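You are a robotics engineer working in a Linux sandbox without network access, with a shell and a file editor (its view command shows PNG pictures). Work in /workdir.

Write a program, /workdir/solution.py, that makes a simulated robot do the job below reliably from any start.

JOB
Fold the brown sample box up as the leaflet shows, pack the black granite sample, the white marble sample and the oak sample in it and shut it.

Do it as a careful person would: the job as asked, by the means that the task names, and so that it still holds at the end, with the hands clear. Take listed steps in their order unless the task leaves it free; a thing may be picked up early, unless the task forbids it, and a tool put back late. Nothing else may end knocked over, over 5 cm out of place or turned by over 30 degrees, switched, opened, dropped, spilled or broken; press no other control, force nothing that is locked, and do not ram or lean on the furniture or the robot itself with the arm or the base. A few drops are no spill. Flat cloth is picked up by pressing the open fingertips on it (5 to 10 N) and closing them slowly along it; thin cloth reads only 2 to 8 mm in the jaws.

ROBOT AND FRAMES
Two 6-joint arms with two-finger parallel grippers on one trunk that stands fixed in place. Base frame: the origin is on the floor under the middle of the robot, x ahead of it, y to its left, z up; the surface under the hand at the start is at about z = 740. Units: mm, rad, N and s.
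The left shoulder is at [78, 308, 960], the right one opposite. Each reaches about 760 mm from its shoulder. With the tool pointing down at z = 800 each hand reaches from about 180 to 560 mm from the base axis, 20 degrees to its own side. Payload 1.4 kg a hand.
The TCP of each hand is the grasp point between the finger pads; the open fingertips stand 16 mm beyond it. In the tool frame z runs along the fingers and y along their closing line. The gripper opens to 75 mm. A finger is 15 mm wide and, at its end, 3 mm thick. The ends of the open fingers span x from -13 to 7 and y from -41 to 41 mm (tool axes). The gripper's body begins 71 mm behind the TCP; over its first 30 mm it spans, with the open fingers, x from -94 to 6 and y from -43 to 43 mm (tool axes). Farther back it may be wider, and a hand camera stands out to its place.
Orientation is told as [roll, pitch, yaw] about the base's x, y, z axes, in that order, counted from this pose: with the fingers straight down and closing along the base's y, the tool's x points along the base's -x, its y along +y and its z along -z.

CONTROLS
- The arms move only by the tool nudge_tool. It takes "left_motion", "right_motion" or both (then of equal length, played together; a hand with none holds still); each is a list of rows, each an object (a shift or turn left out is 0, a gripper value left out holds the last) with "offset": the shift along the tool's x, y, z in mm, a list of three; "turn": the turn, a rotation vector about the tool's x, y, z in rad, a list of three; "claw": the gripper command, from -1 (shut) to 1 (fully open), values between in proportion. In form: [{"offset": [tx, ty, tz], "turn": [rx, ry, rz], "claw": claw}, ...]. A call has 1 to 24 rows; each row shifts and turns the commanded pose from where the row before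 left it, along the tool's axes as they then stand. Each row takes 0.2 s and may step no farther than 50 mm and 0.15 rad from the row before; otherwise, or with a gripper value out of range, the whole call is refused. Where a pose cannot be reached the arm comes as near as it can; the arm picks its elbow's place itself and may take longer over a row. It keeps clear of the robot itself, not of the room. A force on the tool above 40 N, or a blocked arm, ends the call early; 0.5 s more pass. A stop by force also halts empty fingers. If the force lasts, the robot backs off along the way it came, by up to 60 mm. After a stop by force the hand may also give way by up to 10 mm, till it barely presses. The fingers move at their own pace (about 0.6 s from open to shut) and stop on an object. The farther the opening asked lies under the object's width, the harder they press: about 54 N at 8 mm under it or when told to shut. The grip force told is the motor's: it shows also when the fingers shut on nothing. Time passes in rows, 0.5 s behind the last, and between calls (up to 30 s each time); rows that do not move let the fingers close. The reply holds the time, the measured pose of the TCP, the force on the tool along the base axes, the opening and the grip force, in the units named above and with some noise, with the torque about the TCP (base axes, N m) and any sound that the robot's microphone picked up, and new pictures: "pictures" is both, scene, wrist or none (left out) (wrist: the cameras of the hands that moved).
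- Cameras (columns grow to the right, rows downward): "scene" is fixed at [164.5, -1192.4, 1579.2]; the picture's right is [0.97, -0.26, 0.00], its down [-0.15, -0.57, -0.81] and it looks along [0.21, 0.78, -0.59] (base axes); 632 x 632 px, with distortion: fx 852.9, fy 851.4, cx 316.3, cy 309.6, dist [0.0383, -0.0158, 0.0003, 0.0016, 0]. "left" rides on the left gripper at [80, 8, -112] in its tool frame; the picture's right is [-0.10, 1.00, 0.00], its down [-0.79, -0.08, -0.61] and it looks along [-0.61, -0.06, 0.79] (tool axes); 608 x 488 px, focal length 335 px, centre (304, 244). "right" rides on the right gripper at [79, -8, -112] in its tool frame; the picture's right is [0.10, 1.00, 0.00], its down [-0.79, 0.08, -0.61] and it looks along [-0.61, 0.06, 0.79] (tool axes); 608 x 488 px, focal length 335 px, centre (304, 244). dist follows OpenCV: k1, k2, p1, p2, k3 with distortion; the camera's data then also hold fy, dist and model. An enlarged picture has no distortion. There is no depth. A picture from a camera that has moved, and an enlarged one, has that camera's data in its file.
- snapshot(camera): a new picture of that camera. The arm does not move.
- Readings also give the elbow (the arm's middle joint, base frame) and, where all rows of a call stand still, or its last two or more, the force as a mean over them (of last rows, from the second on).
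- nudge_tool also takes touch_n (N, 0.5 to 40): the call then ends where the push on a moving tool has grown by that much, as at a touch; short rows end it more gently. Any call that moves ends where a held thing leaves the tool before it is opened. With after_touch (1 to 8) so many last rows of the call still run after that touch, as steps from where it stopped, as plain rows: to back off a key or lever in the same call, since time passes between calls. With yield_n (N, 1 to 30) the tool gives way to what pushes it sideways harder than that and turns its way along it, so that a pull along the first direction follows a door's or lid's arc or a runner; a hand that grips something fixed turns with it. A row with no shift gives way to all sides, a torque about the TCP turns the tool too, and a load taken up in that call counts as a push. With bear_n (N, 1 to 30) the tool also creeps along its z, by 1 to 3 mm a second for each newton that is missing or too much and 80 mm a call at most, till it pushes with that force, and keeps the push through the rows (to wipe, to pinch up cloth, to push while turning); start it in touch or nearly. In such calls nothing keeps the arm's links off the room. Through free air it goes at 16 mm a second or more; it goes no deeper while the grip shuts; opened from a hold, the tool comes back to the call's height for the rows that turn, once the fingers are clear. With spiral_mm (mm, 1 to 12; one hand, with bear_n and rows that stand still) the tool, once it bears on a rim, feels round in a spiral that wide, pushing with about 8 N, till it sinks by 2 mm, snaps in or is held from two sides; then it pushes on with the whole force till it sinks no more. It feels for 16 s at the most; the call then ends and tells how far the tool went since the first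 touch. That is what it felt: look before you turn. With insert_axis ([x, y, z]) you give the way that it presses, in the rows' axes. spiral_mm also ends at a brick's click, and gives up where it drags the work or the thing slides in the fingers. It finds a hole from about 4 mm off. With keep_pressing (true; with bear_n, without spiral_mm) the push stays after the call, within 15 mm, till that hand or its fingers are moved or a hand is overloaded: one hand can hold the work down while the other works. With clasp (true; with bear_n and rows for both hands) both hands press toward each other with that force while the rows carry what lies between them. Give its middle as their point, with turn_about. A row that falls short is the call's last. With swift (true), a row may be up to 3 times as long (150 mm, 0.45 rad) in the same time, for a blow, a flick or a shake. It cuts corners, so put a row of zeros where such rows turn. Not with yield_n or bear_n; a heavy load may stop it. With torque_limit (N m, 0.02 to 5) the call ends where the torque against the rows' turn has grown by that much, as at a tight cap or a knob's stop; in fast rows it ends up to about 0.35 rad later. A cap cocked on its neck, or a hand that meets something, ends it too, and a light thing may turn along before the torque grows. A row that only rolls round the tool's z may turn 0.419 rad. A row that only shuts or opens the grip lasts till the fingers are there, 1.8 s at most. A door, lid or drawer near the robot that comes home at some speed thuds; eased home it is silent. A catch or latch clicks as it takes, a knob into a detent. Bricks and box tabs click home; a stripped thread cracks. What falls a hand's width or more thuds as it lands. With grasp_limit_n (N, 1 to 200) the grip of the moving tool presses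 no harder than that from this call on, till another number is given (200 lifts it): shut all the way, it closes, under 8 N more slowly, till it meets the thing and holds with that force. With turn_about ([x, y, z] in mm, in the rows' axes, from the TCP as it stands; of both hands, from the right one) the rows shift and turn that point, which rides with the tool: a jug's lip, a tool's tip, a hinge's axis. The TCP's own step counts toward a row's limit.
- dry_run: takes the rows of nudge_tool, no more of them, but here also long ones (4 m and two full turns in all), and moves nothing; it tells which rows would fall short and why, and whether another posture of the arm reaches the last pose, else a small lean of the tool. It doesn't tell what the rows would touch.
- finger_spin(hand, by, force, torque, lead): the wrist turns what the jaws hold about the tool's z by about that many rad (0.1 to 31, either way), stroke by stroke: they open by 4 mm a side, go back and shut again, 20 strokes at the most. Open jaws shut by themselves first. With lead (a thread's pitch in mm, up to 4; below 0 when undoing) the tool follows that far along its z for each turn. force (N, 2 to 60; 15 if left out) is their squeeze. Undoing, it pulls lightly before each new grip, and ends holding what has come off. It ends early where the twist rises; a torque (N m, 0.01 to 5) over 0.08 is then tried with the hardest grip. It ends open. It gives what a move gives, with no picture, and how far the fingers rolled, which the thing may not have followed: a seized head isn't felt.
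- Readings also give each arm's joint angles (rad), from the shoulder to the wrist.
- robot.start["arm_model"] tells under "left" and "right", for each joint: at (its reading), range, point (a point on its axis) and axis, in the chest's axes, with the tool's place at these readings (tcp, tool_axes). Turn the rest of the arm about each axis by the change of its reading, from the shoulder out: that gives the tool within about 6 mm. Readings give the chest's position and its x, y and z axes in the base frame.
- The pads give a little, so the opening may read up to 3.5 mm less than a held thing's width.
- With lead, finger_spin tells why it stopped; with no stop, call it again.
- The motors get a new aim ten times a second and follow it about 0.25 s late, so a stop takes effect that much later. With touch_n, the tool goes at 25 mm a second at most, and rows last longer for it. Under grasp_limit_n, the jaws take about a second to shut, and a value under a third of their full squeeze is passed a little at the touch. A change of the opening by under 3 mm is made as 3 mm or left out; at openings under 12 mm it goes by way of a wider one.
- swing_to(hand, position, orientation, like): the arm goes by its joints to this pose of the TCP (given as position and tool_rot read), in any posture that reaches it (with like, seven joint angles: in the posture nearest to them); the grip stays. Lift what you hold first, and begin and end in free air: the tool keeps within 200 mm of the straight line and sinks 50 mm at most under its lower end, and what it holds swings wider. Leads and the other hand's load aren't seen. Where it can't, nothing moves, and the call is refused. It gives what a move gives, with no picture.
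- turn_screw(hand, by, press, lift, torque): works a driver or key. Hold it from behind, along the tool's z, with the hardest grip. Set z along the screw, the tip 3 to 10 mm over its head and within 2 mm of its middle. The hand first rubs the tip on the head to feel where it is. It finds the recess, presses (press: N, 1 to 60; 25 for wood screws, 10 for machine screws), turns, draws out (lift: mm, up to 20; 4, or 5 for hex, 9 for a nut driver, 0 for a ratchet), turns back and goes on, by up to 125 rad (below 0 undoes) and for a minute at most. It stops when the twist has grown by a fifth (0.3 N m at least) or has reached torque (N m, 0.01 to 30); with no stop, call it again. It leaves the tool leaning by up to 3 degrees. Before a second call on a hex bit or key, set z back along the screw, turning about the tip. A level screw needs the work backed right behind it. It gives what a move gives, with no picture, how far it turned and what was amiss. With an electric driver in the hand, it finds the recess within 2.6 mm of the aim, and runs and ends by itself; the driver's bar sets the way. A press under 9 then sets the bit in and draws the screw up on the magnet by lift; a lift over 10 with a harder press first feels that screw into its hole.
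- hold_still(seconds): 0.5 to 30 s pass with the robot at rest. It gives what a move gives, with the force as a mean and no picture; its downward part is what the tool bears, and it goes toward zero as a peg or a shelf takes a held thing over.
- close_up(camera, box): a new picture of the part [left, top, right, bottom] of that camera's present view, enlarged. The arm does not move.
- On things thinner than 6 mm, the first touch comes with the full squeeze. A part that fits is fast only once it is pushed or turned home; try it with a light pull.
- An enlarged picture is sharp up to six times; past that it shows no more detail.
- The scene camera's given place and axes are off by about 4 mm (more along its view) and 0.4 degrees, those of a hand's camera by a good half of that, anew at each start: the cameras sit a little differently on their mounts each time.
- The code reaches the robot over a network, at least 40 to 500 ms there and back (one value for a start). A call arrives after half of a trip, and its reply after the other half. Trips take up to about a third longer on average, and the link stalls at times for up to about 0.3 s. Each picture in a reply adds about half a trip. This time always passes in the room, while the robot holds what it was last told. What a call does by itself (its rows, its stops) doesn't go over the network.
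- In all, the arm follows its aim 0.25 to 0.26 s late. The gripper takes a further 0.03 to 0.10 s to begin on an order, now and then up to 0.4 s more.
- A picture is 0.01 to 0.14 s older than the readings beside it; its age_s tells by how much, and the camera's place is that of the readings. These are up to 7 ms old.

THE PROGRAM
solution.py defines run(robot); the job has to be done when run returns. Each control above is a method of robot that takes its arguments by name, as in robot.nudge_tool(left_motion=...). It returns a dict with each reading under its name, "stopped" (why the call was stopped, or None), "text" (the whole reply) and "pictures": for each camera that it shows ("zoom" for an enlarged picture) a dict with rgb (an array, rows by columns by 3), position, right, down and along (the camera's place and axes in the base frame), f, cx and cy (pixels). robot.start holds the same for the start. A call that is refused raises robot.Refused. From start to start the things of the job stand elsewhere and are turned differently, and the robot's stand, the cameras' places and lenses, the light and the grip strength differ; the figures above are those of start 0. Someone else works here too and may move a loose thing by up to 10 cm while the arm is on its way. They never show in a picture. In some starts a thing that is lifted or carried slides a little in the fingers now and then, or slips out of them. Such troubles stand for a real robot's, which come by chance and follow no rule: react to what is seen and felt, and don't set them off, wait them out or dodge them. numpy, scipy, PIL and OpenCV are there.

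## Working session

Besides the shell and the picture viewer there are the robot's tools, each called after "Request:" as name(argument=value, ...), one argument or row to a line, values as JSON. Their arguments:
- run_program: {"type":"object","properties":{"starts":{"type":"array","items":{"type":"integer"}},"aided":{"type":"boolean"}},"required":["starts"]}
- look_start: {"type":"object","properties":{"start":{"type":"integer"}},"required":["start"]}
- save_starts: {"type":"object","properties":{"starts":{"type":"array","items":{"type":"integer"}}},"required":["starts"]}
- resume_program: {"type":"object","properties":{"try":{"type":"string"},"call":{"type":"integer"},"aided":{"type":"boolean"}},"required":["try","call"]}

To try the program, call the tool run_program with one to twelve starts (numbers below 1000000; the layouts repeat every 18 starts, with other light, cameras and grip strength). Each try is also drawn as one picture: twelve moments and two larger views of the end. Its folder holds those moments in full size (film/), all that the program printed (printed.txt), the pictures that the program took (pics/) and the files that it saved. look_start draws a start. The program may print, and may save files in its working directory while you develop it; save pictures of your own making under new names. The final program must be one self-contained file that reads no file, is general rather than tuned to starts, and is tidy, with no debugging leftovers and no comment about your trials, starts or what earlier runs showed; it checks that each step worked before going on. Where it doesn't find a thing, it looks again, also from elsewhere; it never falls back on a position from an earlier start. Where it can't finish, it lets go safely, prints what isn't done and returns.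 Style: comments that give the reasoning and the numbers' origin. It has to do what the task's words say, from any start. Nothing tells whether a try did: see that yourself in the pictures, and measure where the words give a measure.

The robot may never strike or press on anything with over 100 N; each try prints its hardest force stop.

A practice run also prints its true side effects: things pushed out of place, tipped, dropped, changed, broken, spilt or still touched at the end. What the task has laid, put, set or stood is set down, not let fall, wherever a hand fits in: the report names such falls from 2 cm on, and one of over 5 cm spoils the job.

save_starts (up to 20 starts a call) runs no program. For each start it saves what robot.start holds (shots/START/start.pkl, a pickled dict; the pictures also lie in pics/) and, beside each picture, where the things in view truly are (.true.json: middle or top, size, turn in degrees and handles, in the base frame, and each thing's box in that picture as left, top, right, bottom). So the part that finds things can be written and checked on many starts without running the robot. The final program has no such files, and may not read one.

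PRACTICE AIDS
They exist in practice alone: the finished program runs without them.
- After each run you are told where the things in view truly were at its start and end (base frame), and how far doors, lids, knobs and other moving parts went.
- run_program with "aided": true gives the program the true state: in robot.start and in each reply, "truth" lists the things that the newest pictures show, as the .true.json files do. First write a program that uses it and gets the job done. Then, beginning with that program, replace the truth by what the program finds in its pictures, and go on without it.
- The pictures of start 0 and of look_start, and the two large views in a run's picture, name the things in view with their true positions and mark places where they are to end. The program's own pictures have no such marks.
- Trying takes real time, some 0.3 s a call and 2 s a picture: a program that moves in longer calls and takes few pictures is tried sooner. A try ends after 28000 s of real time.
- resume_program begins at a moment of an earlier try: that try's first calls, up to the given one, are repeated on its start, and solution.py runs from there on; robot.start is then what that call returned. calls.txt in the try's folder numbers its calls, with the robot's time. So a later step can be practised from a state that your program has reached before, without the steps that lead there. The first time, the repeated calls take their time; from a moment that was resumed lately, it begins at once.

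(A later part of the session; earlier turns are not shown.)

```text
start 149: the program ran to its end; ended at 1968 s after 987 calls; force stops 0; side effects: none; picture: runs/085_start149/film.png
truly, at the start (base frame, mm): brown sample box middle [288.0, -103.0, 741.0], turned 143.0 degrees; black granite sample middle [411.0, 111.0, 762.0], turned -65.0 degrees; brown sample box inside top [287.0, -104.0, 743.0], turned 143.0 degrees; white marble sample middle [490.0, 143.0, 762.0], turned -72.0 degrees; oak sample middle [569.0, 175.0, 762.0], turned -66.0 degrees; brown sample box front wall middle [351.0, -19.0, 741.0], turned to -0.0 degrees (shut 90.0, open 0.0); brown sample box wall top middle [368.0, 3.0, 741.0], turned to -0.0 degrees (shut 90.0, open 0.0); brown sample box left side middle [380.0, -172.0, 741.0], turned to 0.0 degrees (shut 90.0, open 0.0); brown sample box inner wall middle [383.0, 24.0, 741.0], turned to 0.0 degrees (shut 90.0, open 0.0); brown sample box left front ear middle [445.0, -86.0, 741.0], turned to -0.0 degrees (shut 90.0, open 0.0); brown sample box right side middle [196.0, -34.0, 741.0], turned to 0.0 degrees (shut 90.0, open 0.0); brown sample box right front ear middle [261.0, 52.0, 741.0], turned to -0.0 degrees (shut 90.0, open 0.0); brown sample box back wall middle [225.0, -187.0, 741.0], turned to -0.0 degrees (shut 90.0, open 0.0); brown sample box left back ear middle [317.0, -256.0, 741.0], turned to 0.0 degrees (shut 90.0, open 0.0); sample board middle [490.0, 143.0, 746.0], turned -68.0 degrees; brown sample box lid middle [165.0, -267.0, 741.0], turned to -0.0 degrees (shut 90.0, open 0.0)
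truly, at the end (base frame, mm): brown sample box middle [324.0, -39.0, 741.0], turned 180.0 degrees; brown sample box inside top [324.0, -40.0, 743.0], turned 180.0 degrees; brown sample box back wall middle [323.0, -121.0, 765.0], turned to 87.4 degrees (shut 90.0, open 0.0); sample board middle [490.0, 143.0, 746.0], turned -68.0 degrees; box leaflet middle [590.0, -240.0, 873.0], turned -86.0 degrees; brown sample box wall top middle [324.0, 40.0, 789.0], turned to 87.4 degrees (shut 90.0, open 0.0); brown sample box lid middle [324.0, -46.0, 786.0], turned to 94.7 degrees (shut 90.0, open 0.0); brown sample box front wall middle [324.0, 43.0, 765.0], turned to 89.4 degrees (shut 90.0, open 0.0); brown sample box right lid wing middle [236.0, -43.0, 767.0], turned to 88.8 degrees (shut 90.0, open 0.0); brown sample box inner wall middle [324.0, 36.0, 766.0], turned to 91.7 degrees (shut 90.0, open 0.0); brown sample box right side middle [232.0, -38.0, 765.0], turned to 89.6 degrees (shut 90.0, open 0.0); brown sample box lid flap middle [324.0, 31.0, 764.0], turned to 84.9 degrees (shut 90.0, open 0.0); brown sample box left side middle [415.0, -39.0, 765.0], turned to 89.6 degrees (shut 90.0, open 0.0); downlight board middle [659.0, 453.0, 773.0], turned 177.0 degrees; green lead middle [641.0, 489.0, 755.0]
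truly, parts that move: brown sample box front wall turns from 90 (shut) to 0 (open) degrees: -0 at the start, -0.1 to 91.2 on the way, 89.4 at the end; brown sample box wall top turns from 90 (shut) to 0 (open) degrees: -0 at the start, -0 to 88.2 on the way, 87.4 at the end; brown sample box left side turns from 90 (shut) to 0 (open) degrees: 0 at the start, 0 to 140 on the way, 89.6 at the end; brown sample box inner wall turns from 90 (shut) to 0 (open) degrees: 0 at the start, -0.7 to 122.6 on the way, 91.7 at the end; brown sample box left front ear turns from 90 (shut) to 0 (open) degrees: -0 at the start, -11.6 to 150.1 on the way, 89.6 at the end; brown sample box right side turns from 90 (shut) to 0 (open) degrees: 0 at the start, 0 to 136.7 on the way, 89.6 at the end; brown sample box right front ear turns from 90 (shut) to 0 (open) degrees: -0 at the start, -4.1 to 159.9 on the way, 89.6 at the end; brown sample box back wall turns from 90 (shut) to 0 (open) degrees: -0 at the start, -1 to 90.5 on the way, 87.4 at the end
near side: the move was cut short
near side: the move was cut short
near side: the move was cut short
near side: the move was cut short
near side: the move was cut short
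near side: the move was cut short
front wall: the inner wall rests on an ear
DONE

start 156: the program ran to its end; ended at 1212 s after 627 calls; force stops 0; side effects: none; picture: runs/085_start156/film.png
truly, at the start (base frame, mm): brown sample box middle [350.0, -50.0, 741.0], turned 139.0 degrees; black granite sample middle [443.0, 251.0, 762.0], turned -131.0 degrees; brown sample box inside top [349.0, -51.0, 743.0], turned 139.0 degrees; white marble sample middle [504.0, 193.0, 762.0], turned -138.0 degrees; oak sample middle [566.0, 134.0, 762.0], turned -132.0 degrees; brown sample box right side middle [263.0, 26.0, 741.0], turned to 0.0 degrees (shut 90.0, open 0.0); brown sample box right back ear middle [195.0, -54.0, 741.0], turned to 0.0 degrees (shut 90.0, open 0.0); brown sample box back wall middle [282.0, -129.0, 741.0], turned to -0.0 degrees (shut 90.0, open 0.0); brown sample box right front ear middle [334.0, 107.0, 741.0], turned to -0.0 degrees (shut 90.0, open 0.0); sample board middle [504.0, 193.0, 746.0], turned -134.0 degrees; brown sample box right lid wing middle [135.0, -139.0, 741.0], turned to 0.0 degrees (shut 90.0, open 0.0); brown sample box lid middle [216.0, -205.0, 741.0], turned to -0.0 degrees (shut 90.0, open 0.0); brown sample box front wall middle [419.0, 30.0, 741.0], turned to -0.0 degrees (shut 90.0, open 0.0); brown sample box inner wall middle [454.0, 70.0, 741.0], turned to 0.0 degrees (shut 90.0, open 0.0); brown sample box wall top middle [437.0, 50.0, 741.0], turned to -0.0 degrees (shut 90.0, open 0.0); brown sample box left side middle [438.0, -125.0, 741.0], turned to 0.0 degrees (shut 90.0, open 0.0)
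truly, at the end (base frame, mm): brown sample box back wall middle [339.0, -89.0, 765.0], turned to 87.3 degrees (shut 90.0, open 0.0); brown sample box wall top middle [338.0, 72.0, 789.0], turned to 88.6 degrees (shut 90.0, open 0.0); sample board middle [504.0, 193.0, 746.0], turned -134.0 degrees; brown sample box front wall middle [338.0, 76.0, 765.0], turned to 89.4 degrees (shut 90.0, open 0.0); brown sample box inner wall middle [338.0, 68.0, 766.0], turned to 90.5 degrees (shut 90.0, open 0.0); brown sample box lid flap middle [338.0, 64.0, 769.0], turned to 86.6 degrees (shut 90.0, open 0.0); brown sample box lid middle [339.0, -13.0, 788.0], turned to 93.0 degrees (shut 90.0, open 0.0); brown sample box right lid wing middle [251.0, -11.0, 770.0], turned to 87.9 degrees (shut 90.0, open 0.0); box leaflet middle [626.0, -190.0, 873.0], turned -96.0 degrees; brown sample box right side middle [247.0, -6.0, 765.0], turned to 89.2 degrees (shut 90.0, open 0.0); brown sample box left side middle [430.0, -6.0, 765.0], turned to 89.2 degrees (shut 90.0, open 0.0)
truly, parts that move: brown sample box right side turns from 90 (shut) to 0 (open) degrees: 0 at the start, 0 to 139.3 on the way, 89.2 at the end; brown sample box right back ear turns from 90 (shut) to 0 (open) degrees: 0 at the start, -10 to 163.8 on the way, 89.4 at the end; brown sample box back wall turns from 90 (shut) to 0 (open) degrees: -0 at the start, -0.1 to 90.6 on the way, 87.3 at the end; brown sample box right front ear turns from 90 (shut) to 0 (open) degrees: -0 at the start, -10 to 155.2 on the way, 89.6 at the end; brown sample box right lid wing turns from 90 (shut) to 0 (open) degrees: 0 at the start, 0 to 148.1 on the way, 87.9 at the end; brown sample box lid turns from 90 (shut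) to 0 (open) degrees: -0 at the start, -0.3 to 93 on the way, 93 at the end; brown sample box front wall turns from 90 (shut) to 0 (open) degrees: -0 at the start, -0.1 to 90.7 on the way, 89.4 at the end; brown sample box inner wall turns from 90 (shut) to 0 (open) degrees: 0 at the start, -0.1 to 121.7 on the way, 90.5 at the end
DONE

start 158: the program ran to its end; ended at 1446 s after 703 calls; force stops 0; side effects: none; picture: runs/085_start158/film.png
truly, at the start (base frame, mm): brown sample box middle [505.0, -66.0, 741.0], turned 168.0 degrees; black granite sample middle [432.0, 176.0, 762.0], turned -80.0 degrees; brown sample box inside top [505.0, -68.0, 743.0], turned 168.0 degrees; white marble sample middle [516.0, 187.0, 762.0], turned -87.0 degrees; oak sample middle [601.0, 198.0, 762.0], turned -81.0 degrees; brown sample box right back ear middle [371.0, -145.0, 741.0], turned to 0.0 degrees (shut 90.0, open 0.0); brown sample box right side middle [392.0, -42.0, 741.0], turned to 0.0 degrees (shut 90.0, open 0.0); brown sample box right lid wing middle [359.0, -248.0, 741.0], turned to 0.0 degrees (shut 90.0, open 0.0); brown sample box back wall middle [483.0, -169.0, 741.0], turned to -0.0 degrees (shut 90.0, open 0.0); brown sample box right front ear middle [415.0, 63.0, 741.0], turned to -0.0 degrees (shut 90.0, open 0.0); brown sample box lid middle [463.0, -267.0, 741.0], turned to 0.0 degrees (shut 90.0, open 0.0); brown sample box front wall middle [527.0, 37.0, 741.0], turned to -0.0 degrees (shut 90.0, open 0.0); brown sample box wall top middle [532.0, 63.0, 741.0], turned to -0.0 degrees (shut 90.0, open 0.0); sample board middle [516.0, 187.0, 746.0], turned -83.0 degrees; brown sample box lid flap middle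 [443.0, -360.0, 741.0], turned to 0.0 degrees (shut 90.0, open 0.0); brown sample box inner wall middle [538.0, 89.0, 741.0], turned to 0.0 degrees (shut 90.0, open 0.0)
truly, at the end (base frame, mm): brown sample box wall top middle [381.0, 116.0, 789.0], turned to 89.3 degrees (shut 90.0, open 0.0); brown sample box front wall middle [380.0, 119.0, 765.0], turned to 89.4 degrees (shut 90.0, open 0.0); brown sample box inner wall middle [381.0, 112.0, 765.0], turned to 89.8 degrees (shut 90.0, open 0.0); brown sample box lid flap middle [381.0, 108.0, 766.0], turned to 85.9 degrees (shut 90.0, open 0.0); sample board middle [516.0, 187.0, 746.0], turned -83.0 degrees; green plug middle [553.0, 554.0, 758.0], turned -173.0 degrees; brown sample box right side middle [292.0, 34.0, 765.0], turned to 89.4 degrees (shut 90.0, open 0.0); brown sample box back wall middle [387.0, -45.0, 765.0], turned to 87.4 degrees (shut 90.0, open 0.0); brown sample box right lid wing middle [296.0, 30.0, 769.0], turned to 88.5 degrees (shut 90.0, open 0.0); brown sample box lid middle [384.0, 31.0, 787.0], turned to 93.7 degrees (shut 90.0, open 0.0); blue plug middle [590.0, 594.0, 758.0], turned 179.0 degrees; brown sample box left side middle [475.0, 41.0, 765.0], turned to 89.4 degrees (shut 90.0, open 0.0); brown sample box left lid wing middle [471.0, 37.0, 769.0], turned to 89.5 degrees (shut 90.0, open 0.0)
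truly, parts that move: brown sample box right back ear turns from 90 (shut) to 0 (open) degrees: 0 at the start, -7.3 to 159.1 on the way, 89.4 at the end; brown sample box right side turns from 90 (shut) to 0 (open) degrees: 0 at the start, 0 to 138 on the way, 89.4 at the end; brown sample box right lid wing turns from 90 (shut) to 0 (open) degrees: 0 at the start, 0 to 148.6 on the way, 88.5 at the end; brown sample box back wall turns from 90 (shut) to 0 (open) degrees: -0 at the start, -0.9 to 90.6 on the way, 87.4 at the end; brown sample box right front ear turns from 90 (shut) to 0 (open) degrees: -0 at the start, -7.3 to 155.7 on the way, 89.6 at the end; brown sample box lid turns from 90 (shut) to 0 (open) degrees: 0 at the start, -0.3 to 93.7 on the way, 93.7 at the end; brown sample box front wall turns from 90 (shut) to 0 (open) degrees: -0 at the start, -0 to 90.9 on the way, 89.4 at the end; brown sample box wall top turns from 90 (shut) to 0 (open) degrees: -0 at the start, -0.1 to 89.7 on the way, 89.3 at the end
far wing: the move was cut short
DONE

start 161: the program ran to its end; ended at 1405 s after 759 calls; force stops 0; side effects: none; picture: runs/085_start161/film.png
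truly, at the start (base frame, mm): brown sample box middle [481.0, -121.0, 741.0], turned -172.0 degrees; black granite sample middle [634.0, 201.0, 762.0], turned 70.0 degrees; brown sample box inside top [482.0, -123.0, 743.0], turned -172.0 degrees; white marble sample middle [555.0, 234.0, 762.0], turned 63.0 degrees; oak sample middle [477.0, 267.0, 762.0], turned 69.0 degrees; brown sample box right side middle [367.0, -138.0, 741.0], turned to 0.0 degrees (shut 90.0, open 0.0); brown sample box right front ear middle [352.0, -31.0, 741.0], turned to -0.0 degrees (shut 90.0, open 0.0); brown sample box right back ear middle [382.0, -241.0, 741.0], turned to 0.0 degrees (shut 90.0, open 0.0); brown sample box front wall middle [466.0, -17.0, 741.0], turned to -0.0 degrees (shut 90.0, open 0.0); brown sample box wall top middle [463.0, 10.0, 741.0], turned to -0.0 degrees (shut 90.0, open 0.0); brown sample box back wall middle [496.0, -225.0, 741.0], turned to -0.0 degrees (shut 90.0, open 0.0); brown sample box inner wall middle [459.0, 36.0, 741.0], turned to 0.0 degrees (shut 90.0, open 0.0); brown sample box right lid wing middle [407.0, -342.0, 741.0], turned to 0.0 degrees (shut 90.0, open 0.0); brown sample box left side middle [595.0, -105.0, 741.0], turned to 0.0 degrees (shut 90.0, open 0.0); brown sample box lid middle [511.0, -324.0, 741.0], turned to 0.0 degrees (shut 90.0, open 0.0); brown sample box left front ear middle [580.0, 1.0, 741.0], turned to -0.0 degrees (shut 90.0, open 0.0)
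truly, at the end (base frame, mm): brown sample box middle [377.0, 58.0, 741.0], turned -177.0 degrees; brown sample box inside top [378.0, 56.0, 743.0], turned -177.0 degrees; brown sample box wall top middle [373.0, 136.0, 789.0], turned to 89.9 degrees (shut 90.0, open 0.0); brown sample box front wall middle [372.0, 140.0, 765.0], turned to 89.4 degrees (shut 90.0, open 0.0); brown sample box inner wall middle [373.0, 133.0, 765.0], turned to 89.3 degrees (shut 90.0, open 0.0); brown sample box lid flap middle [373.0, 128.0, 767.0], turned to 86.2 degrees (shut 90.0, open 0.0); brown sample box right side middle [286.0, 52.0, 765.0], turned to 89.3 degrees (shut 90.0, open 0.0); brown sample box right lid wing middle [290.0, 48.0, 769.0], turned to 88.1 degrees (shut 90.0, open 0.0); sample board middle [556.0, 234.0, 746.0], turned 67.0 degrees; brown sample box lid middle [378.0, 51.0, 787.0], turned to 93.4 degrees (shut 90.0, open 0.0); brown sample box right back ear middle [317.0, -24.0, 765.0], turned to 89.4 degrees (shut 90.0, open 0.0); brown sample box back wall middle [382.0, -24.0, 765.0], turned to 87.3 degrees (shut 90.0, open 0.0); brown sample box left side middle [469.0, 64.0, 765.0], turned to 89.3 degrees (shut 90.0, open 0.0); brown sample box left lid wing middle [465.0, 59.0, 769.0], turned to 87.8 degrees (shut 90.0, open 0.0)
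truly, parts that move: brown sample box right side turns from 90 (shut) to 0 (open) degrees: 0 at the start, 0 to 136.8 on the way, 89.3 at the end; brown sample box right front ear turns from 90 (shut) to 0 (open) degrees: -0 at the start, -3.6 to 165.6 on the way, 89.6 at the end; brown sample box right back ear turns from 90 (shut) to 0 (open) degrees: 0 at the start, -3.6 to 161.8 on the way, 89.4 at the end; brown sample box front wall turns from 90 (shut) to 0 (open) degrees: -0 at the start, -0.1 to 91 on the way, 89.4 at the end; brown sample box wall top turns from 90 (shut) to 0 (open) degrees: -0 at the start, -0 to 90.7 on the way, 89.9 at the end; brown sample box back wall turns from 90 (shut) to 0 (open) degrees: -0 at the start, -0.7 to 90.5 on the way, 87.3 at the end; brown sample box inner wall turns from 90 (shut) to 0 (open) degrees: 0 at the start, -0.7 to 110.6 on the way, 89.3 at the end; brown sample box right lid wing turns from 90 (shut) to 0 (open) degrees: 0 at the start, 0 to 148.4 on the way, 88.1 at the end
near side: the move was cut short
near side: the move was cut short
black sample: it has slipped out of the jaws
DONE
```

```bash
cd /workdir; free -m; for s in 146 147; do echo == $s; ls runs/085_start$s | tail -8; tail -12 runs/085_start$s/log.txt | cut -c1-200; cat runs/085_start$s/printed.txt | tail -5; tail -2 runs/085_start$s/calls.txt | cut -c1-200; done; cat /sys/fs/cgroup/memory.max /sys/fs/cgroup/memory.events /sys/fs/cgroup/memory.peak 2>/dev/null
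```

```text
               total        used        free      shared  buff/cache   available
Mem:            3984         374        3074          13         785        3609
Swap:              0           0           0
== 146
v0374_look.pkl
v0380_look.pkl
v0385_glance.pkl
v0406_look.pkl
v0411_glance.pkl
v0426_look.pkl
v0432_glance.pkl
v0447_look.pkl
     436 t899  r(102,-183,124.2) e(0,3,-0) w56.2 g0 F3 
     437 t902  r(98,-183,126.8) e(9,-1,-1) w12.2 g1 F0 fw62
     438 t904  r(91,-183,126.9) e(2,-1,-1) w2.3 g23 F-0 fw84
     439 t907  r(63,-192,116.2) e(-2,-1,-3) w2.7 g25 F2 lid2 flap8 fw148
     440 t920 hold_ l(-2,11,3.3) e(-1,1,-0) w55.5 g0 F16 flap7
     441 t923  r(89,-180,128.5) e(3,2,0) w2.3 g24 F-2 lid4 flap17 fw91
     442 t926  r(86,-174,171.3) e(-1,0,-1) w40.3 g0 F-4 fw89
     443 t928  l(-1,9,74.5) e(0,-1,-0) w55.9 g0 F-3 
     446 t933  r(-40,-264,226.9) e(-1,0,-1) w74.9 g0 F-0 back38
  look 447 rr [0.87, 1.0] [332.4 -78.4   4.4] back38 lid4 flap18 fw90 | err [ 1.2 -3.2  0.3] inner3 cpu1.5
STEP near wing call 447 t933 
    stance right 484
446 933.3 s nudge_tool
447 933.7 s snapshot
== 147
v0410_look.pkl
v0416_look.pkl
v0421_glance.pkl
v0442_look.pkl
v0447_glance.pkl
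v0465_look.pkl
v0471_glance.pkl
v0486_look.pkl
     475 t838  r(102,-186,124.5) e(-1,2,2) w55.7 g0 F3  box(-4,1,0)^0
     476 t840  r(101,-186,125.1) e(11,-1,-1) w11.6 g1 F-0 fw52 box(-4,1,0)^0
     477 t842  r(91,-186,125.5) e(1,-1,-1) w2.3 g24 F1 fw80 box(-4,1,0)^0
     478 t845  r(62,-196,113.1) e(-3,-2,-4) w2.9 g26 F3 lid6 flap17 fw145
     479 t858 hold_ l(0,45,3.5) e(1,-1,1) w55.7 g0 F16 flap14 fw146
     480 t860  r(93,-182,128.1) e(6,2,2) w2.3 g24 F-1 lid3 flap21 fw90
     481 t863  r(87,-175,172.1) e(-1,1,0) w40.3 g0 F-4 fw87
     482 t865  l(1,46,75.0) e(1,-0,0) w56.0 g0 F-2 
     485 t868  r(-7,-250,205.7) e(-1,1,-4) w75.1 g0 F-1 
  look 486 rr [0.99, 0.99] [328.8 -84.5   0.1] back36 lid5 flap16 fw89 | err [ 3.9 -1.8 -0.7] flap-5 cpu0.8
STEP near wing call 486 t868 
    stance right 591
front wall: the move was cut short
485 868.2 s nudge_tool
486 868.3 s snapshot
```

```bash
cd /workdir && cat src/k_stance.py src/l_site.py
```

```text
# ---------------------------------------------------------------- choosing how to stand
# Points along the four edges of the shut fingers from the tips up (measured in close-ups).
SHUT_FINGERS = A([(x, side * np.interp(d, [0, 26, 65], [3, 6.3, 20]), -d)
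                  for d in np.arange(0, 50, 0.5) for x in (6.5, -6.2 - 0.87 * d) for side in (1, -1)])


def lowest(R):
    """How far the middle of the fingertips stands over their lowest corner."""
    return 6.4 * np.abs(R[..., 2, 0]) + 3 * np.abs(R[..., 2, 1])


def against(box, name, u, v, R):
    """Where the shut fingertips are when they lie behind (u, v) of a panel and touch its outer face or its edge."""
    panel = PANELS[name]
    P = SHUT_FINGERS @ np.swapaxes(R, -1, -2) @ box.frames[name][1] + [u, v, 0]
    behind = (P[..., 0] <= panel.length) & (P[..., 1] >= panel.lo[1]) & (P[..., 1] <= panel.hi[1])
    return box.on(name, u, v, -CARD / 2) - (P[..., 2] * behind).max(-1)[..., None] * box.frames[name][1][:, 2]


def strain(rig, h, q, room, width, blocks=(), near=(), press=0):
    """Cost of arm postures: joints near their limits, a nearly straight elbow, and little room to the body, the table and the
    panels.

    All costs are on one scale, on which a degree of needless tilt counts about 0.5. They rise steeply where a move would fail.
    """
    floor = block([0, 0, TABLE - 50], [2000, 2000, 50])
    gap = np.minimum(rig.gap(h, q, width, (), blocks), rig.gap(h, q, width, (), [floor, *near], fingers=False))
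    if press:
        gap = np.minimum(gap, rig.gap(h, rig.arms[h].pressing(q, press), width, ()) + 5)
    return (400 * np.maximum(0, 0.2 - room) + 2000 * np.maximum(0, 0.03 - room) + 70 * np.maximum(0, 1 - q[..., 2])
            + 2 * np.maximum(0, 15 - gap) + 20 * np.maximum(0, 3 - gap))


AWKWARD = 100  # a move that costs more is out of reach


def whim(rig, n):
    """A little chance in the costs of n options, which grows with each setback: what has failed is then tried another way."""
    return 5 * min(rig.setbacks, 4) * rig.rng.uniform(0, 1, n)


def stance(rig, path, tools, own, spots, blocks, near, width=0.0, hold_width=60.0):
    """Choose the hand that works, which of the ways (path and tools, with their own costs) it takes, and where and how the other holds.

    blocks are kept clear of the working fingers too, near only of the rest of that hand.
    """
    spot, turn, tilt = pose_grid(range(len(spots)), range(0, 360, 15), (-30, -15, 0, 15, 30)).T
    Rh = rots(EZ, turn) @ rots(EY, tilt) @ DOWN
    ph = spots[spot.astype(int)] + lowest(Rh)[:, None] * EZ
    # The holding fingers stand 30 mm to either side: card that overhangs the table would tip up under them.
    footing = 4 * np.maximum(0, 50 - look_up(rig.firm, ph)) + 2 * np.maximum(0, 65 - look_up(rig.clear, ph))
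    own, best = own + whim(rig, len(own)), (math.inf,)
    for h in HANDS:
        arm, mate = rig.arms[h], rig.arms[other(h)]
        q, room = arm.ik(path, tools)
        ways = np.argsort(own + 400 * np.maximum(0, 0.2 - room.min(1)))[:80]
        q, cost = q[ways], own[ways] + strain(rig, h, q[ways], room[ways], width, blocks, near).max(1)
        qh, room = mate.ik(ph, Rh)
        holds = np.flatnonzero(room >= min(0.1, room.max()))
        hold = strain(rig, mate.name, qh[holds], room[holds], hold_width, [*blocks, *near], press=16)
        hold = hold + (footing + 0.3 * np.abs(tilt))[holds]
        qh = A([qh[holds], mate.pressing(qh[holds], 16)])
        for i in np.argsort(cost)[:40]:
            fair, crowded = np.flatnonzero(cost[i] + hold < best[0]), np.zeros(len(holds))
            for posture in q[i]:
                if len(fair):
                    gap = rig.gap(mate.name, qh[:, fair], hold_width, [(posture, width)], fixed=False).min(0)
                    crowded[fair] = np.maximum(crowded[fair], 0.5 * np.maximum(0, 40 - gap) + 20 * np.maximum(0, 10 - gap))
                    fair = fair[cost[i] + hold[fair] + crowded[fair] < best[0]]
            if len(fair):
                k = fair[np.argmin((hold + crowded)[fair])]
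                best = cost[i] + hold[k] + crowded[k], h, ways[i], (ph[holds[k]], Rh[holds[k]])
    return best


def patch(box, name, us, vs):
    """Places on a flat panel for the holding hand."""
    return A([box.on(name, u, v, CARD / 2) for u in us for v in vs])


def leaning(e, lean, tilt, flip):
    """Jaws closing along e; the tool's top leans toward e by lean, and about e by tilt."""
    return rv(cross(EZ, e) * math.radians(lean)) @ rv(e * math.radians(tilt)) @ np.c_[cross(e * flip, -EZ), e * flip, -EZ]


def choose(rig, options, poses, cost, width, blocks=(), near=(), hands=HANDS, press=0, lift=0):
    """The cost, the hand, the option and the postures that strain an arm least. poses and cost are functions of an option.

    With lift, the hand must also be able to stand that high over the first and the last pose.
    """
    table = [poses(*option) for option in options]
    p, R = A([[p for p, R in row] for row in table]), A([[R for p, R in row] for row in table])
    if lift:
        p, R = np.concatenate([p, p[:, [0, -1]] + lift * EZ], 1), np.concatenate([R, R[:, [0, -1]]], 1)
    own, best = A([cost(*option) for option in options]) + whim(rig, len(options)), None
    for h in hands:
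        q, room = rig.arms[h].ik(p, R)
        total = own + strain(rig, h, q, room, width, blocks, near, press).max(1)
        if best is None or total.min() < best[0]:
            best = total.min(), h, options[total.argmin()], q[total.argmin()]
    return best


# ---------------------------------------------------------------- where to work
# The arms can't work all round the box, so it is slid to where each fold can be made. A job gives the cost of such places.
def footprint(box):
    """Points every 30 mm round all panels."""
    return np.vstack([np.linspace(box.on(name, *a), box.on(name, *b), 2 + int(np.linalg.norm(b - a) / 30))[1:]
                      for name, panel in PANELS.items() for a, b in zip(panel.outline, np.roll(panel.outline, 1, 0))])


def job(hands, table, own, feet, press=0):
    """What a job costs for a stack of poses of the box. table: for each way to do it, the tool's poses in the box's frame."""
    def cost(rig, poses):
        p = placed(poses, A([[p for p, R in row] for row in table]))
        R = np.einsum("bij,okjl->bokil", rots(EZ, poses[:, 2]), A([[R for p, R in row] for row in table]))
        best = np.full(len(poses), 500.0)
        for h in hands:
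            q, room = rig.arms[h].ik(p, R)
            rough = own + 400 * np.maximum(0, 0.2 - room).max(-1)
            fair = np.nonzero(rough < np.minimum(70, rough.min(1, keepdims=True) + 15))
            np.minimum.at(best, fair[0], own[fair[1]] + strain(rig, h, q[fair], room[fair], 70, press=press).max(-1))
        return best + 3 * np.maximum(0, 15 - look_up(rig.firm, placed(poses, feet)).min(1))
    return cost


def anywhere(rig, poses):
    return np.zeros(len(poses))


def stroke_job(name):
    o, Rp = Box([0, 0, 0]).frames[name]
    e = Rp[:, 0]
    options = [(v, tilt, flip) for v in (-15, 15) for tilt in (-10, 0, 10) for flip in (1, -1)]
    table = [[(o + v * Rp[:, 1] - 20 * e + flip * R[:, 1] * w / 2 + 2 * EZ, R)
              for R, w in ((leaning(e, 4, tilt, flip), 75), (leaning(e, -42, tilt, flip), 50))] for v, tilt, flip in options]
    return job(HANDS, table, A([0.9 * abs(tilt) for v, tilt, flip in options]), A([o - 35 * e, o - 10 * e]), 20)


def upright_job(side):
    box = Box([0, 0, 0], {side: 80})
    table = [[(p + lift * EZ, R) for lift in (0, 55)] for p, R in (wall_grip(box, side, -3, *grip) for grip in GRIPS)]
    return job(HANDS, table, A([0.3 * abs(tilt) for v, tilt, flip in GRIPS]), A([[0, 0, TABLE]]))


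def pack_job():
    options = [(tilt * flip, flip) for tilt in (0, -20) for flip in (1, -1)]
    table = [[(A([*place, TABLE + z]), leaning(EY, 0, *o)) for place, z in zip(PLACES.values(), (10, 80, 80))] for o in options]
    return job(["left"], table, A([0.5 * abs(tilt) for tilt, flip in options]), A([[0, 0, TABLE]]))


def both_hands(x, y, turn, skew=(0, 0)):
    """A job for two hands: the ranges of the box's pose in which stance() finds room for both arms."""
    def cost(rig, poses):
        lo, hi = A([x, y, turn]).T
        skewed = poses - np.outer((poses[:, :2] - [350, 0]) @ skew, EZ)
        feet = placed(poses, pose_grid((-65, 65), (-80, 80), [TABLE]))
        return (np.abs(skewed - np.clip(skewed, lo, hi)) @ [1, 1, 3] + 0.07 * np.maximum(0, -80 - poses[:, 1])
                + 3 * np.maximum(0, 10 - look_up(rig.firm, feet).min(1)))
    return cost


def either(first, second_best):
    return lambda rig, poses: np.minimum(first(rig, poses), second_best(rig, poses) + 20)


# Ranges of x, y and turn; the range of the turn shifts with x and y by the last two numbers (degrees a mm).
EARS_JOB = both_hands((350, 390), (-205, 30), (-11, -4), (0, 0.035))
ROLL_JOB = either(both_hands((285, 400), (-160, 60), (4, 9), (0.26, -0.04)),
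                  both_hands((275, 375), (-235, -100), (12, 19), (0.08, 0)))
LID_JOB = both_hands((320, 430), (-200, 75), (0, 12))


def site(rig, box, job, effort, later, turn, elsewhere):
    """The pose of the box, not far from its present one, from which a job (and if cheaply, the later ones) is best done.

    On its way the box stays on the table and clear of other things. effort gives the exact cost of the move for a box; turn tells
    whether the box can be turned; elsewhere asks for a change of place.
    """
    edge = footprint(Box([0, 0, 0], box.angles))
    now = look_up(rig.clear, placed(box.pose[None], edge)).min()

    def ranked(d):
        d = np.vstack([np.zeros(3), d if turn else d[d[:, 2] == 0]])
        cost = 0.03 * np.linalg.norm(d * [1, 1, 3], axis=1) + 8 * d.any(1) + 40 * elsewhere * (np.linalg.norm(d * [1, 1, 3], axis=1) < 30)
        for t in (1, 0.75, 0.5, 0.25):
            way = placed(box.pose + t * d, edge)
            cost = cost + 3 * np.maximum(0, 50 - look_up(rig.firm, way.mean(1)))
            cost = cost + 2 * np.maximum(0, (15 if t == 1 else min(now, 8)) - look_up(rig.clear, way).min(1)) * d.any(1)
            d, cost = d[cost < cost.min() + 60], cost[cost < cost.min() + 60]
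        for weight, limit, each in [(1, 500, job)] + [(0.3, 30, each) for each in later]:
            cost = cost + weight * np.minimum(each(rig, box.pose + d), limit)
            keep = np.argsort(cost)[:600]
            d, cost = d[keep], cost[keep]
        return d, cost
    coarse = ranked(pose_grid(range(-180, 181, 20), range(-360, 361, 30), np.arange(-90, 91, 7.5)))[0]
    fine = coarse[:4, None] + pose_grid((-10, 0, 10), range(-20, 21, 10), (-2.5, 0, 2.5))
    tried = []
    for d, cost in zip(*ranked(np.vstack([coarse[:200], *fine]))):
        if len(tried) == 20 or tried and cost > min(tried)[0]:
            break
        if all(np.linalg.norm((d - before) * [1, 1, 4]) > 22 for total, *before in tried):
            tried.append((cost + max(0, effort(Box(box.pose + d, box.angles)) - 30), *d))
    return box.pose + min(tried)[1:]
```

```bash
cd /workdir && for s in 154; do echo == $s; awk '/^STEP near wing/{p=1} p' runs/085_start$s/log.txt | head -90 | cut -c1-170; done
```

```text
== 154
STEP near wing call 491 t932 
    stance right 26
    twist near wing right (-1, 45) [34.1 34. ] [ 34.1 110. ]
     493 t938  l(-25,12,73.2) e(3,2,0) w56.2 g0 F-1 
     495 t943  r(-135,-229,120.8) e(1,1,-0) w56.2 g0 F-0 
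    glance r [-2.   1.8 -0.1] 0.93
     497 t945  l(-23,9,9.2) e(3,2,-1) w56.2 g0 F2 
     498 t947  l(-26,7,2.3) e(0,-0,3) w56.2 g0 F4 
     499 t948  l(-27,8,2.4) e(-1,0,1) w55.8 g0 F19 
     500 t950  r(-113,-219,86.6) e(-1,0,0) w56.2 g0 F2 
     501 t952  r(-111,-209,102.7) e(-3,-0,-0) w12.5 g2 F-1 back39 nw3
     502 t954  r(-109,-208,104.5) e(-1,1,1) w2.3 g25 F-1 back35 nw32
     503 t957  r(-77,-204,111.5) e(1,-0,0) w2.3 g25 F-0 back33 nw108
     504 t961 hold_ l(-27,8,1.8) e(-1,0,1) w55.8 g0 F19 
     505 t963  r(-98,-205,110.7) e(1,-1,1) w2.3 g25 F-2 nw62
     506 t966  r(-115,-218,146.5) e(-1,1,-0) w40.6 g0 F-3 nw61
     507 t968  l(-25,7,71.8) e(1,-1,-3) w56.2 g0 F-3 
     510 t972  r(-119,-197,257.4) e(-1,-0,1) w74.9 g0 F-4 
  look 511 rr [0.99, 0.98] [ 326.2 -145.4    9.9] back32 lid0 flap16 nw60 | err [-0.7  0.3  0.5]  cpu0.8
STEP near wing call 511 t972 
    stance right 80
    stance right 16
  site [ 326.2 -145.4    9.9] [296.2 -55.4   7.4] [1, 0] [24, 1, 1]
    choose right 0 ('far side', 1, -30, 0, 1)
     513 t986  l(142,312,144.6) e(107,-216,-15) w56.2 g0 F1 
     514 t990  l(33,526,160.5) e(-2,-1,1) w56.2 g0 F1 
     516 t994  r(91,-28,74.5) e(-1,2,-2) w40.2 g0 F0 
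    glance r [ 1.8  2.1 -0.2] 0.82
     518 t995  r(89,-30,21.2) e(-3,0,-0) w40.2 g0 F2 
     519 t1000  r(91,-29,20.7) e(-1,1,-1) w2.7 g14 F2  box(-3,-3,-0)^0
     520 t1003  r(72,58,21.1) e(-1,-0,-0) w2.7 g14 F2  box(-22,86,-2)^0
     521 t1004  r(73,58,21.2) e(-1,-0,-0) w39.8 g0 F1  box(-22,86,-2)^0
     522 t1006  r(74,59,72.5) e(0,1,-3) w39.8 g0 F-3  box(-22,86,-2)^0
     525 t1008  r(1,-31,207.0) e(-1,-0,2) w74.5 g0 F-3  box(-5,-7,-0)^0
     528 t1011  r(-2,-3,94.1) e(-1,-4,-4) w74.5 g0 F2  box(-5,-7,-0)^0
     531 t1014  r(-68,11,174.1) e(-1,-1,-1) w74.5 g0 F1  box(-5,-7,-0)^0
     534 t1018  r(-56,58,138.9) e(-1,-0,-2) w74.5 g0 F-2  box(-5,-7,-0)^0
  look 535 rrrrr [0.79, 0.99, 0.94, 0.93, 0.92] [295.5 -57.7   7.6]  | err [3.6 5.  0.3]  cpu5.6
STEP near wing call 535 t1018 
    stance right 16
    twist near wing right (1, 30) [56.2 76.6] [ 48.2 152. ]
     537 t1026  r(-68,-316,159.6) e(-0,-0,-0) w74.5 g0 F2  box(-4,-4,-0)^0
     539 t1030  l(25,10,71.0) e(-3,-0,-2) w56.2 g0 F1  box(-4,-4,-0)^0
     541 t1035  r(-104,-211,147.1) e(1,-1,-1) w55.8 g0 F2  box(-4,-4,-0)^0
    glance r [-1.5 -5.   0.1] 0.97
     543 t1037  l(27,14,9.2) e(-3,-0,-1) w56.2 g0 F2 
     544 t1039  l(29,15,1.9) e(-1,0,3) w56.2 g0 F4 
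     545 t1040  l(30,15,2.6) e(1,-0,2) w55.8 g0 F16 
     546 t1042  r(-101,-206,108.7) e(-1,0,-0) w55.8 g0 F3 
     547 t1044  r(-93,-150,149.8) e(-0,-0,-2) w11.7 g0 F-3 
     548 t1046  r(-94,-151,149.9) e(-1,-1,-2) w0.0 g0 F-3 
  FAILED Failed("the near wing isn't in the jaws") ['do_step', 'twist']
     549 t1047  l(29,16,2.1) e(-0,1,-0) w56.2 g0 F-3 
     550 t1048  l(29,17,2.3) e(-0,1,-0) w74.9 g0 F-2 
     551 t1051  l(32,15,118.8) e(2,-0,-1) w74.9 g0 F-2 
     555 t1054  r(-21,-220,243.7) e(-1,0,-2) w74.9 g0 F-4 
  look 556 lrr [0.97, 0.91, 0.93] [297.2 -62.9   7.6] back33 lid0 flap15 nw58 | err [4.3 0.8 0.3] nw-3 cpu1.2
STEP near wing call 556 t1054 setbacks 1
    stance right 16
    twist near wing right (1, 30) [57.5 74.6] [ 49.5 152. ]
     558 t1059  l(29,13,68.9) e(1,3,-4) w56.2 g0 F2  box(-4,-0,-0)^0
     560 t1061  r(-105,-208,148.7) e(1,-0,-1) w55.8 g0 F1  box(-4,-0,-0)^0
    glance r [-3.2 -2.2  0.2] 0.99
     562 t1063  l(32,13,10.2) e(1,2,0) w56.2 g0 F2 
     563 t1065  l(32,13,2.2) e(1,1,3) w56.2 g0 F4 
     564 t1066  l(33,13,2.5) e(1,-0,2) w55.8 g0 F15 
     565 t1068  r(-102,-207,108.0) e(-2,-1,-1) w55.8 g0 F3 
     566 t1070  r(-95,-149,151.3) e(-2,-1,-2) w15.6 g0 F-3 
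     567 t1072  r(-95,-149,150.9) e(-2,-1,-2) w0.0 g0 F-3 
  FAILED Failed("the near wing isn't in the jaws") ['do_step', 'twist']
     568 t1074  l(33,14,1.9) e(0,1,-0) w56.2 g0 F-2 
     569 t1075  l(33,14,2.5) e(-0,1,0) w74.9 g0 F-3 
     570 t1077  l(34,12,118.8) e(1,-1,-1) w74.9 g0 F-3 
     574 t1082  r(-80,-205,270.2) e(-1,-0,-1) w74.9 g0 F-4 
  look 575 lrr [0.99, 0.9, 0.96] [296.6 -63.3   7.5] back33 lid0 flap15 nw58 | err [3.7 1.4 0.1]  cpu2.1
STEP near wing call 575 t1082 setbacks 2
    stance right 22
    twist near wing right (1, 30) [56.7 75.4] [ 48.7 152. ]
     577 t1087  l(28,14,69.5) e(-0,4,-3) w56.2 g0 F2  box(-4,-1,-0)^0
     579 t1090  r(-105,-210,147.6) e(0,-0,-1) w56.2 g0 F2  box(-4,-1,-0)^0
    glance r [-1.9 -1.8  0.1] 0.96
     581 t1092  l(31,13,9.3) e(1,2,-1) w56.2 g0 F3 
     582 t1094  l(32,12,2.3) e(2,0,3) w56.2 g0 F4 
     583 t1095  l(33,12,2.8) e(1,-0,2) w55.8 g0 F16 
     584 t1097  r(-101,-207,108.5) e(-1,-0,-0) w56.2 g0 F2 
     585 t1099  r(-95,-150,150.1) e(-1,-1,-2) w16.0 g0 F-3 
     586 t1100  r(-95,-151,149.9) e(-2,-1,-2) w0.0 g0 F-2 
  FAILED Failed("the near wing isn't in the jaws") ['do_step', 'twist']
     587 t1102  l(33,14,2.2) e(-0,2,-0) w56.2 g0 F-3 
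     588 t1103  l(33,15,2.5) e(-0,3,-0) w74.9 g0 F-2 
```

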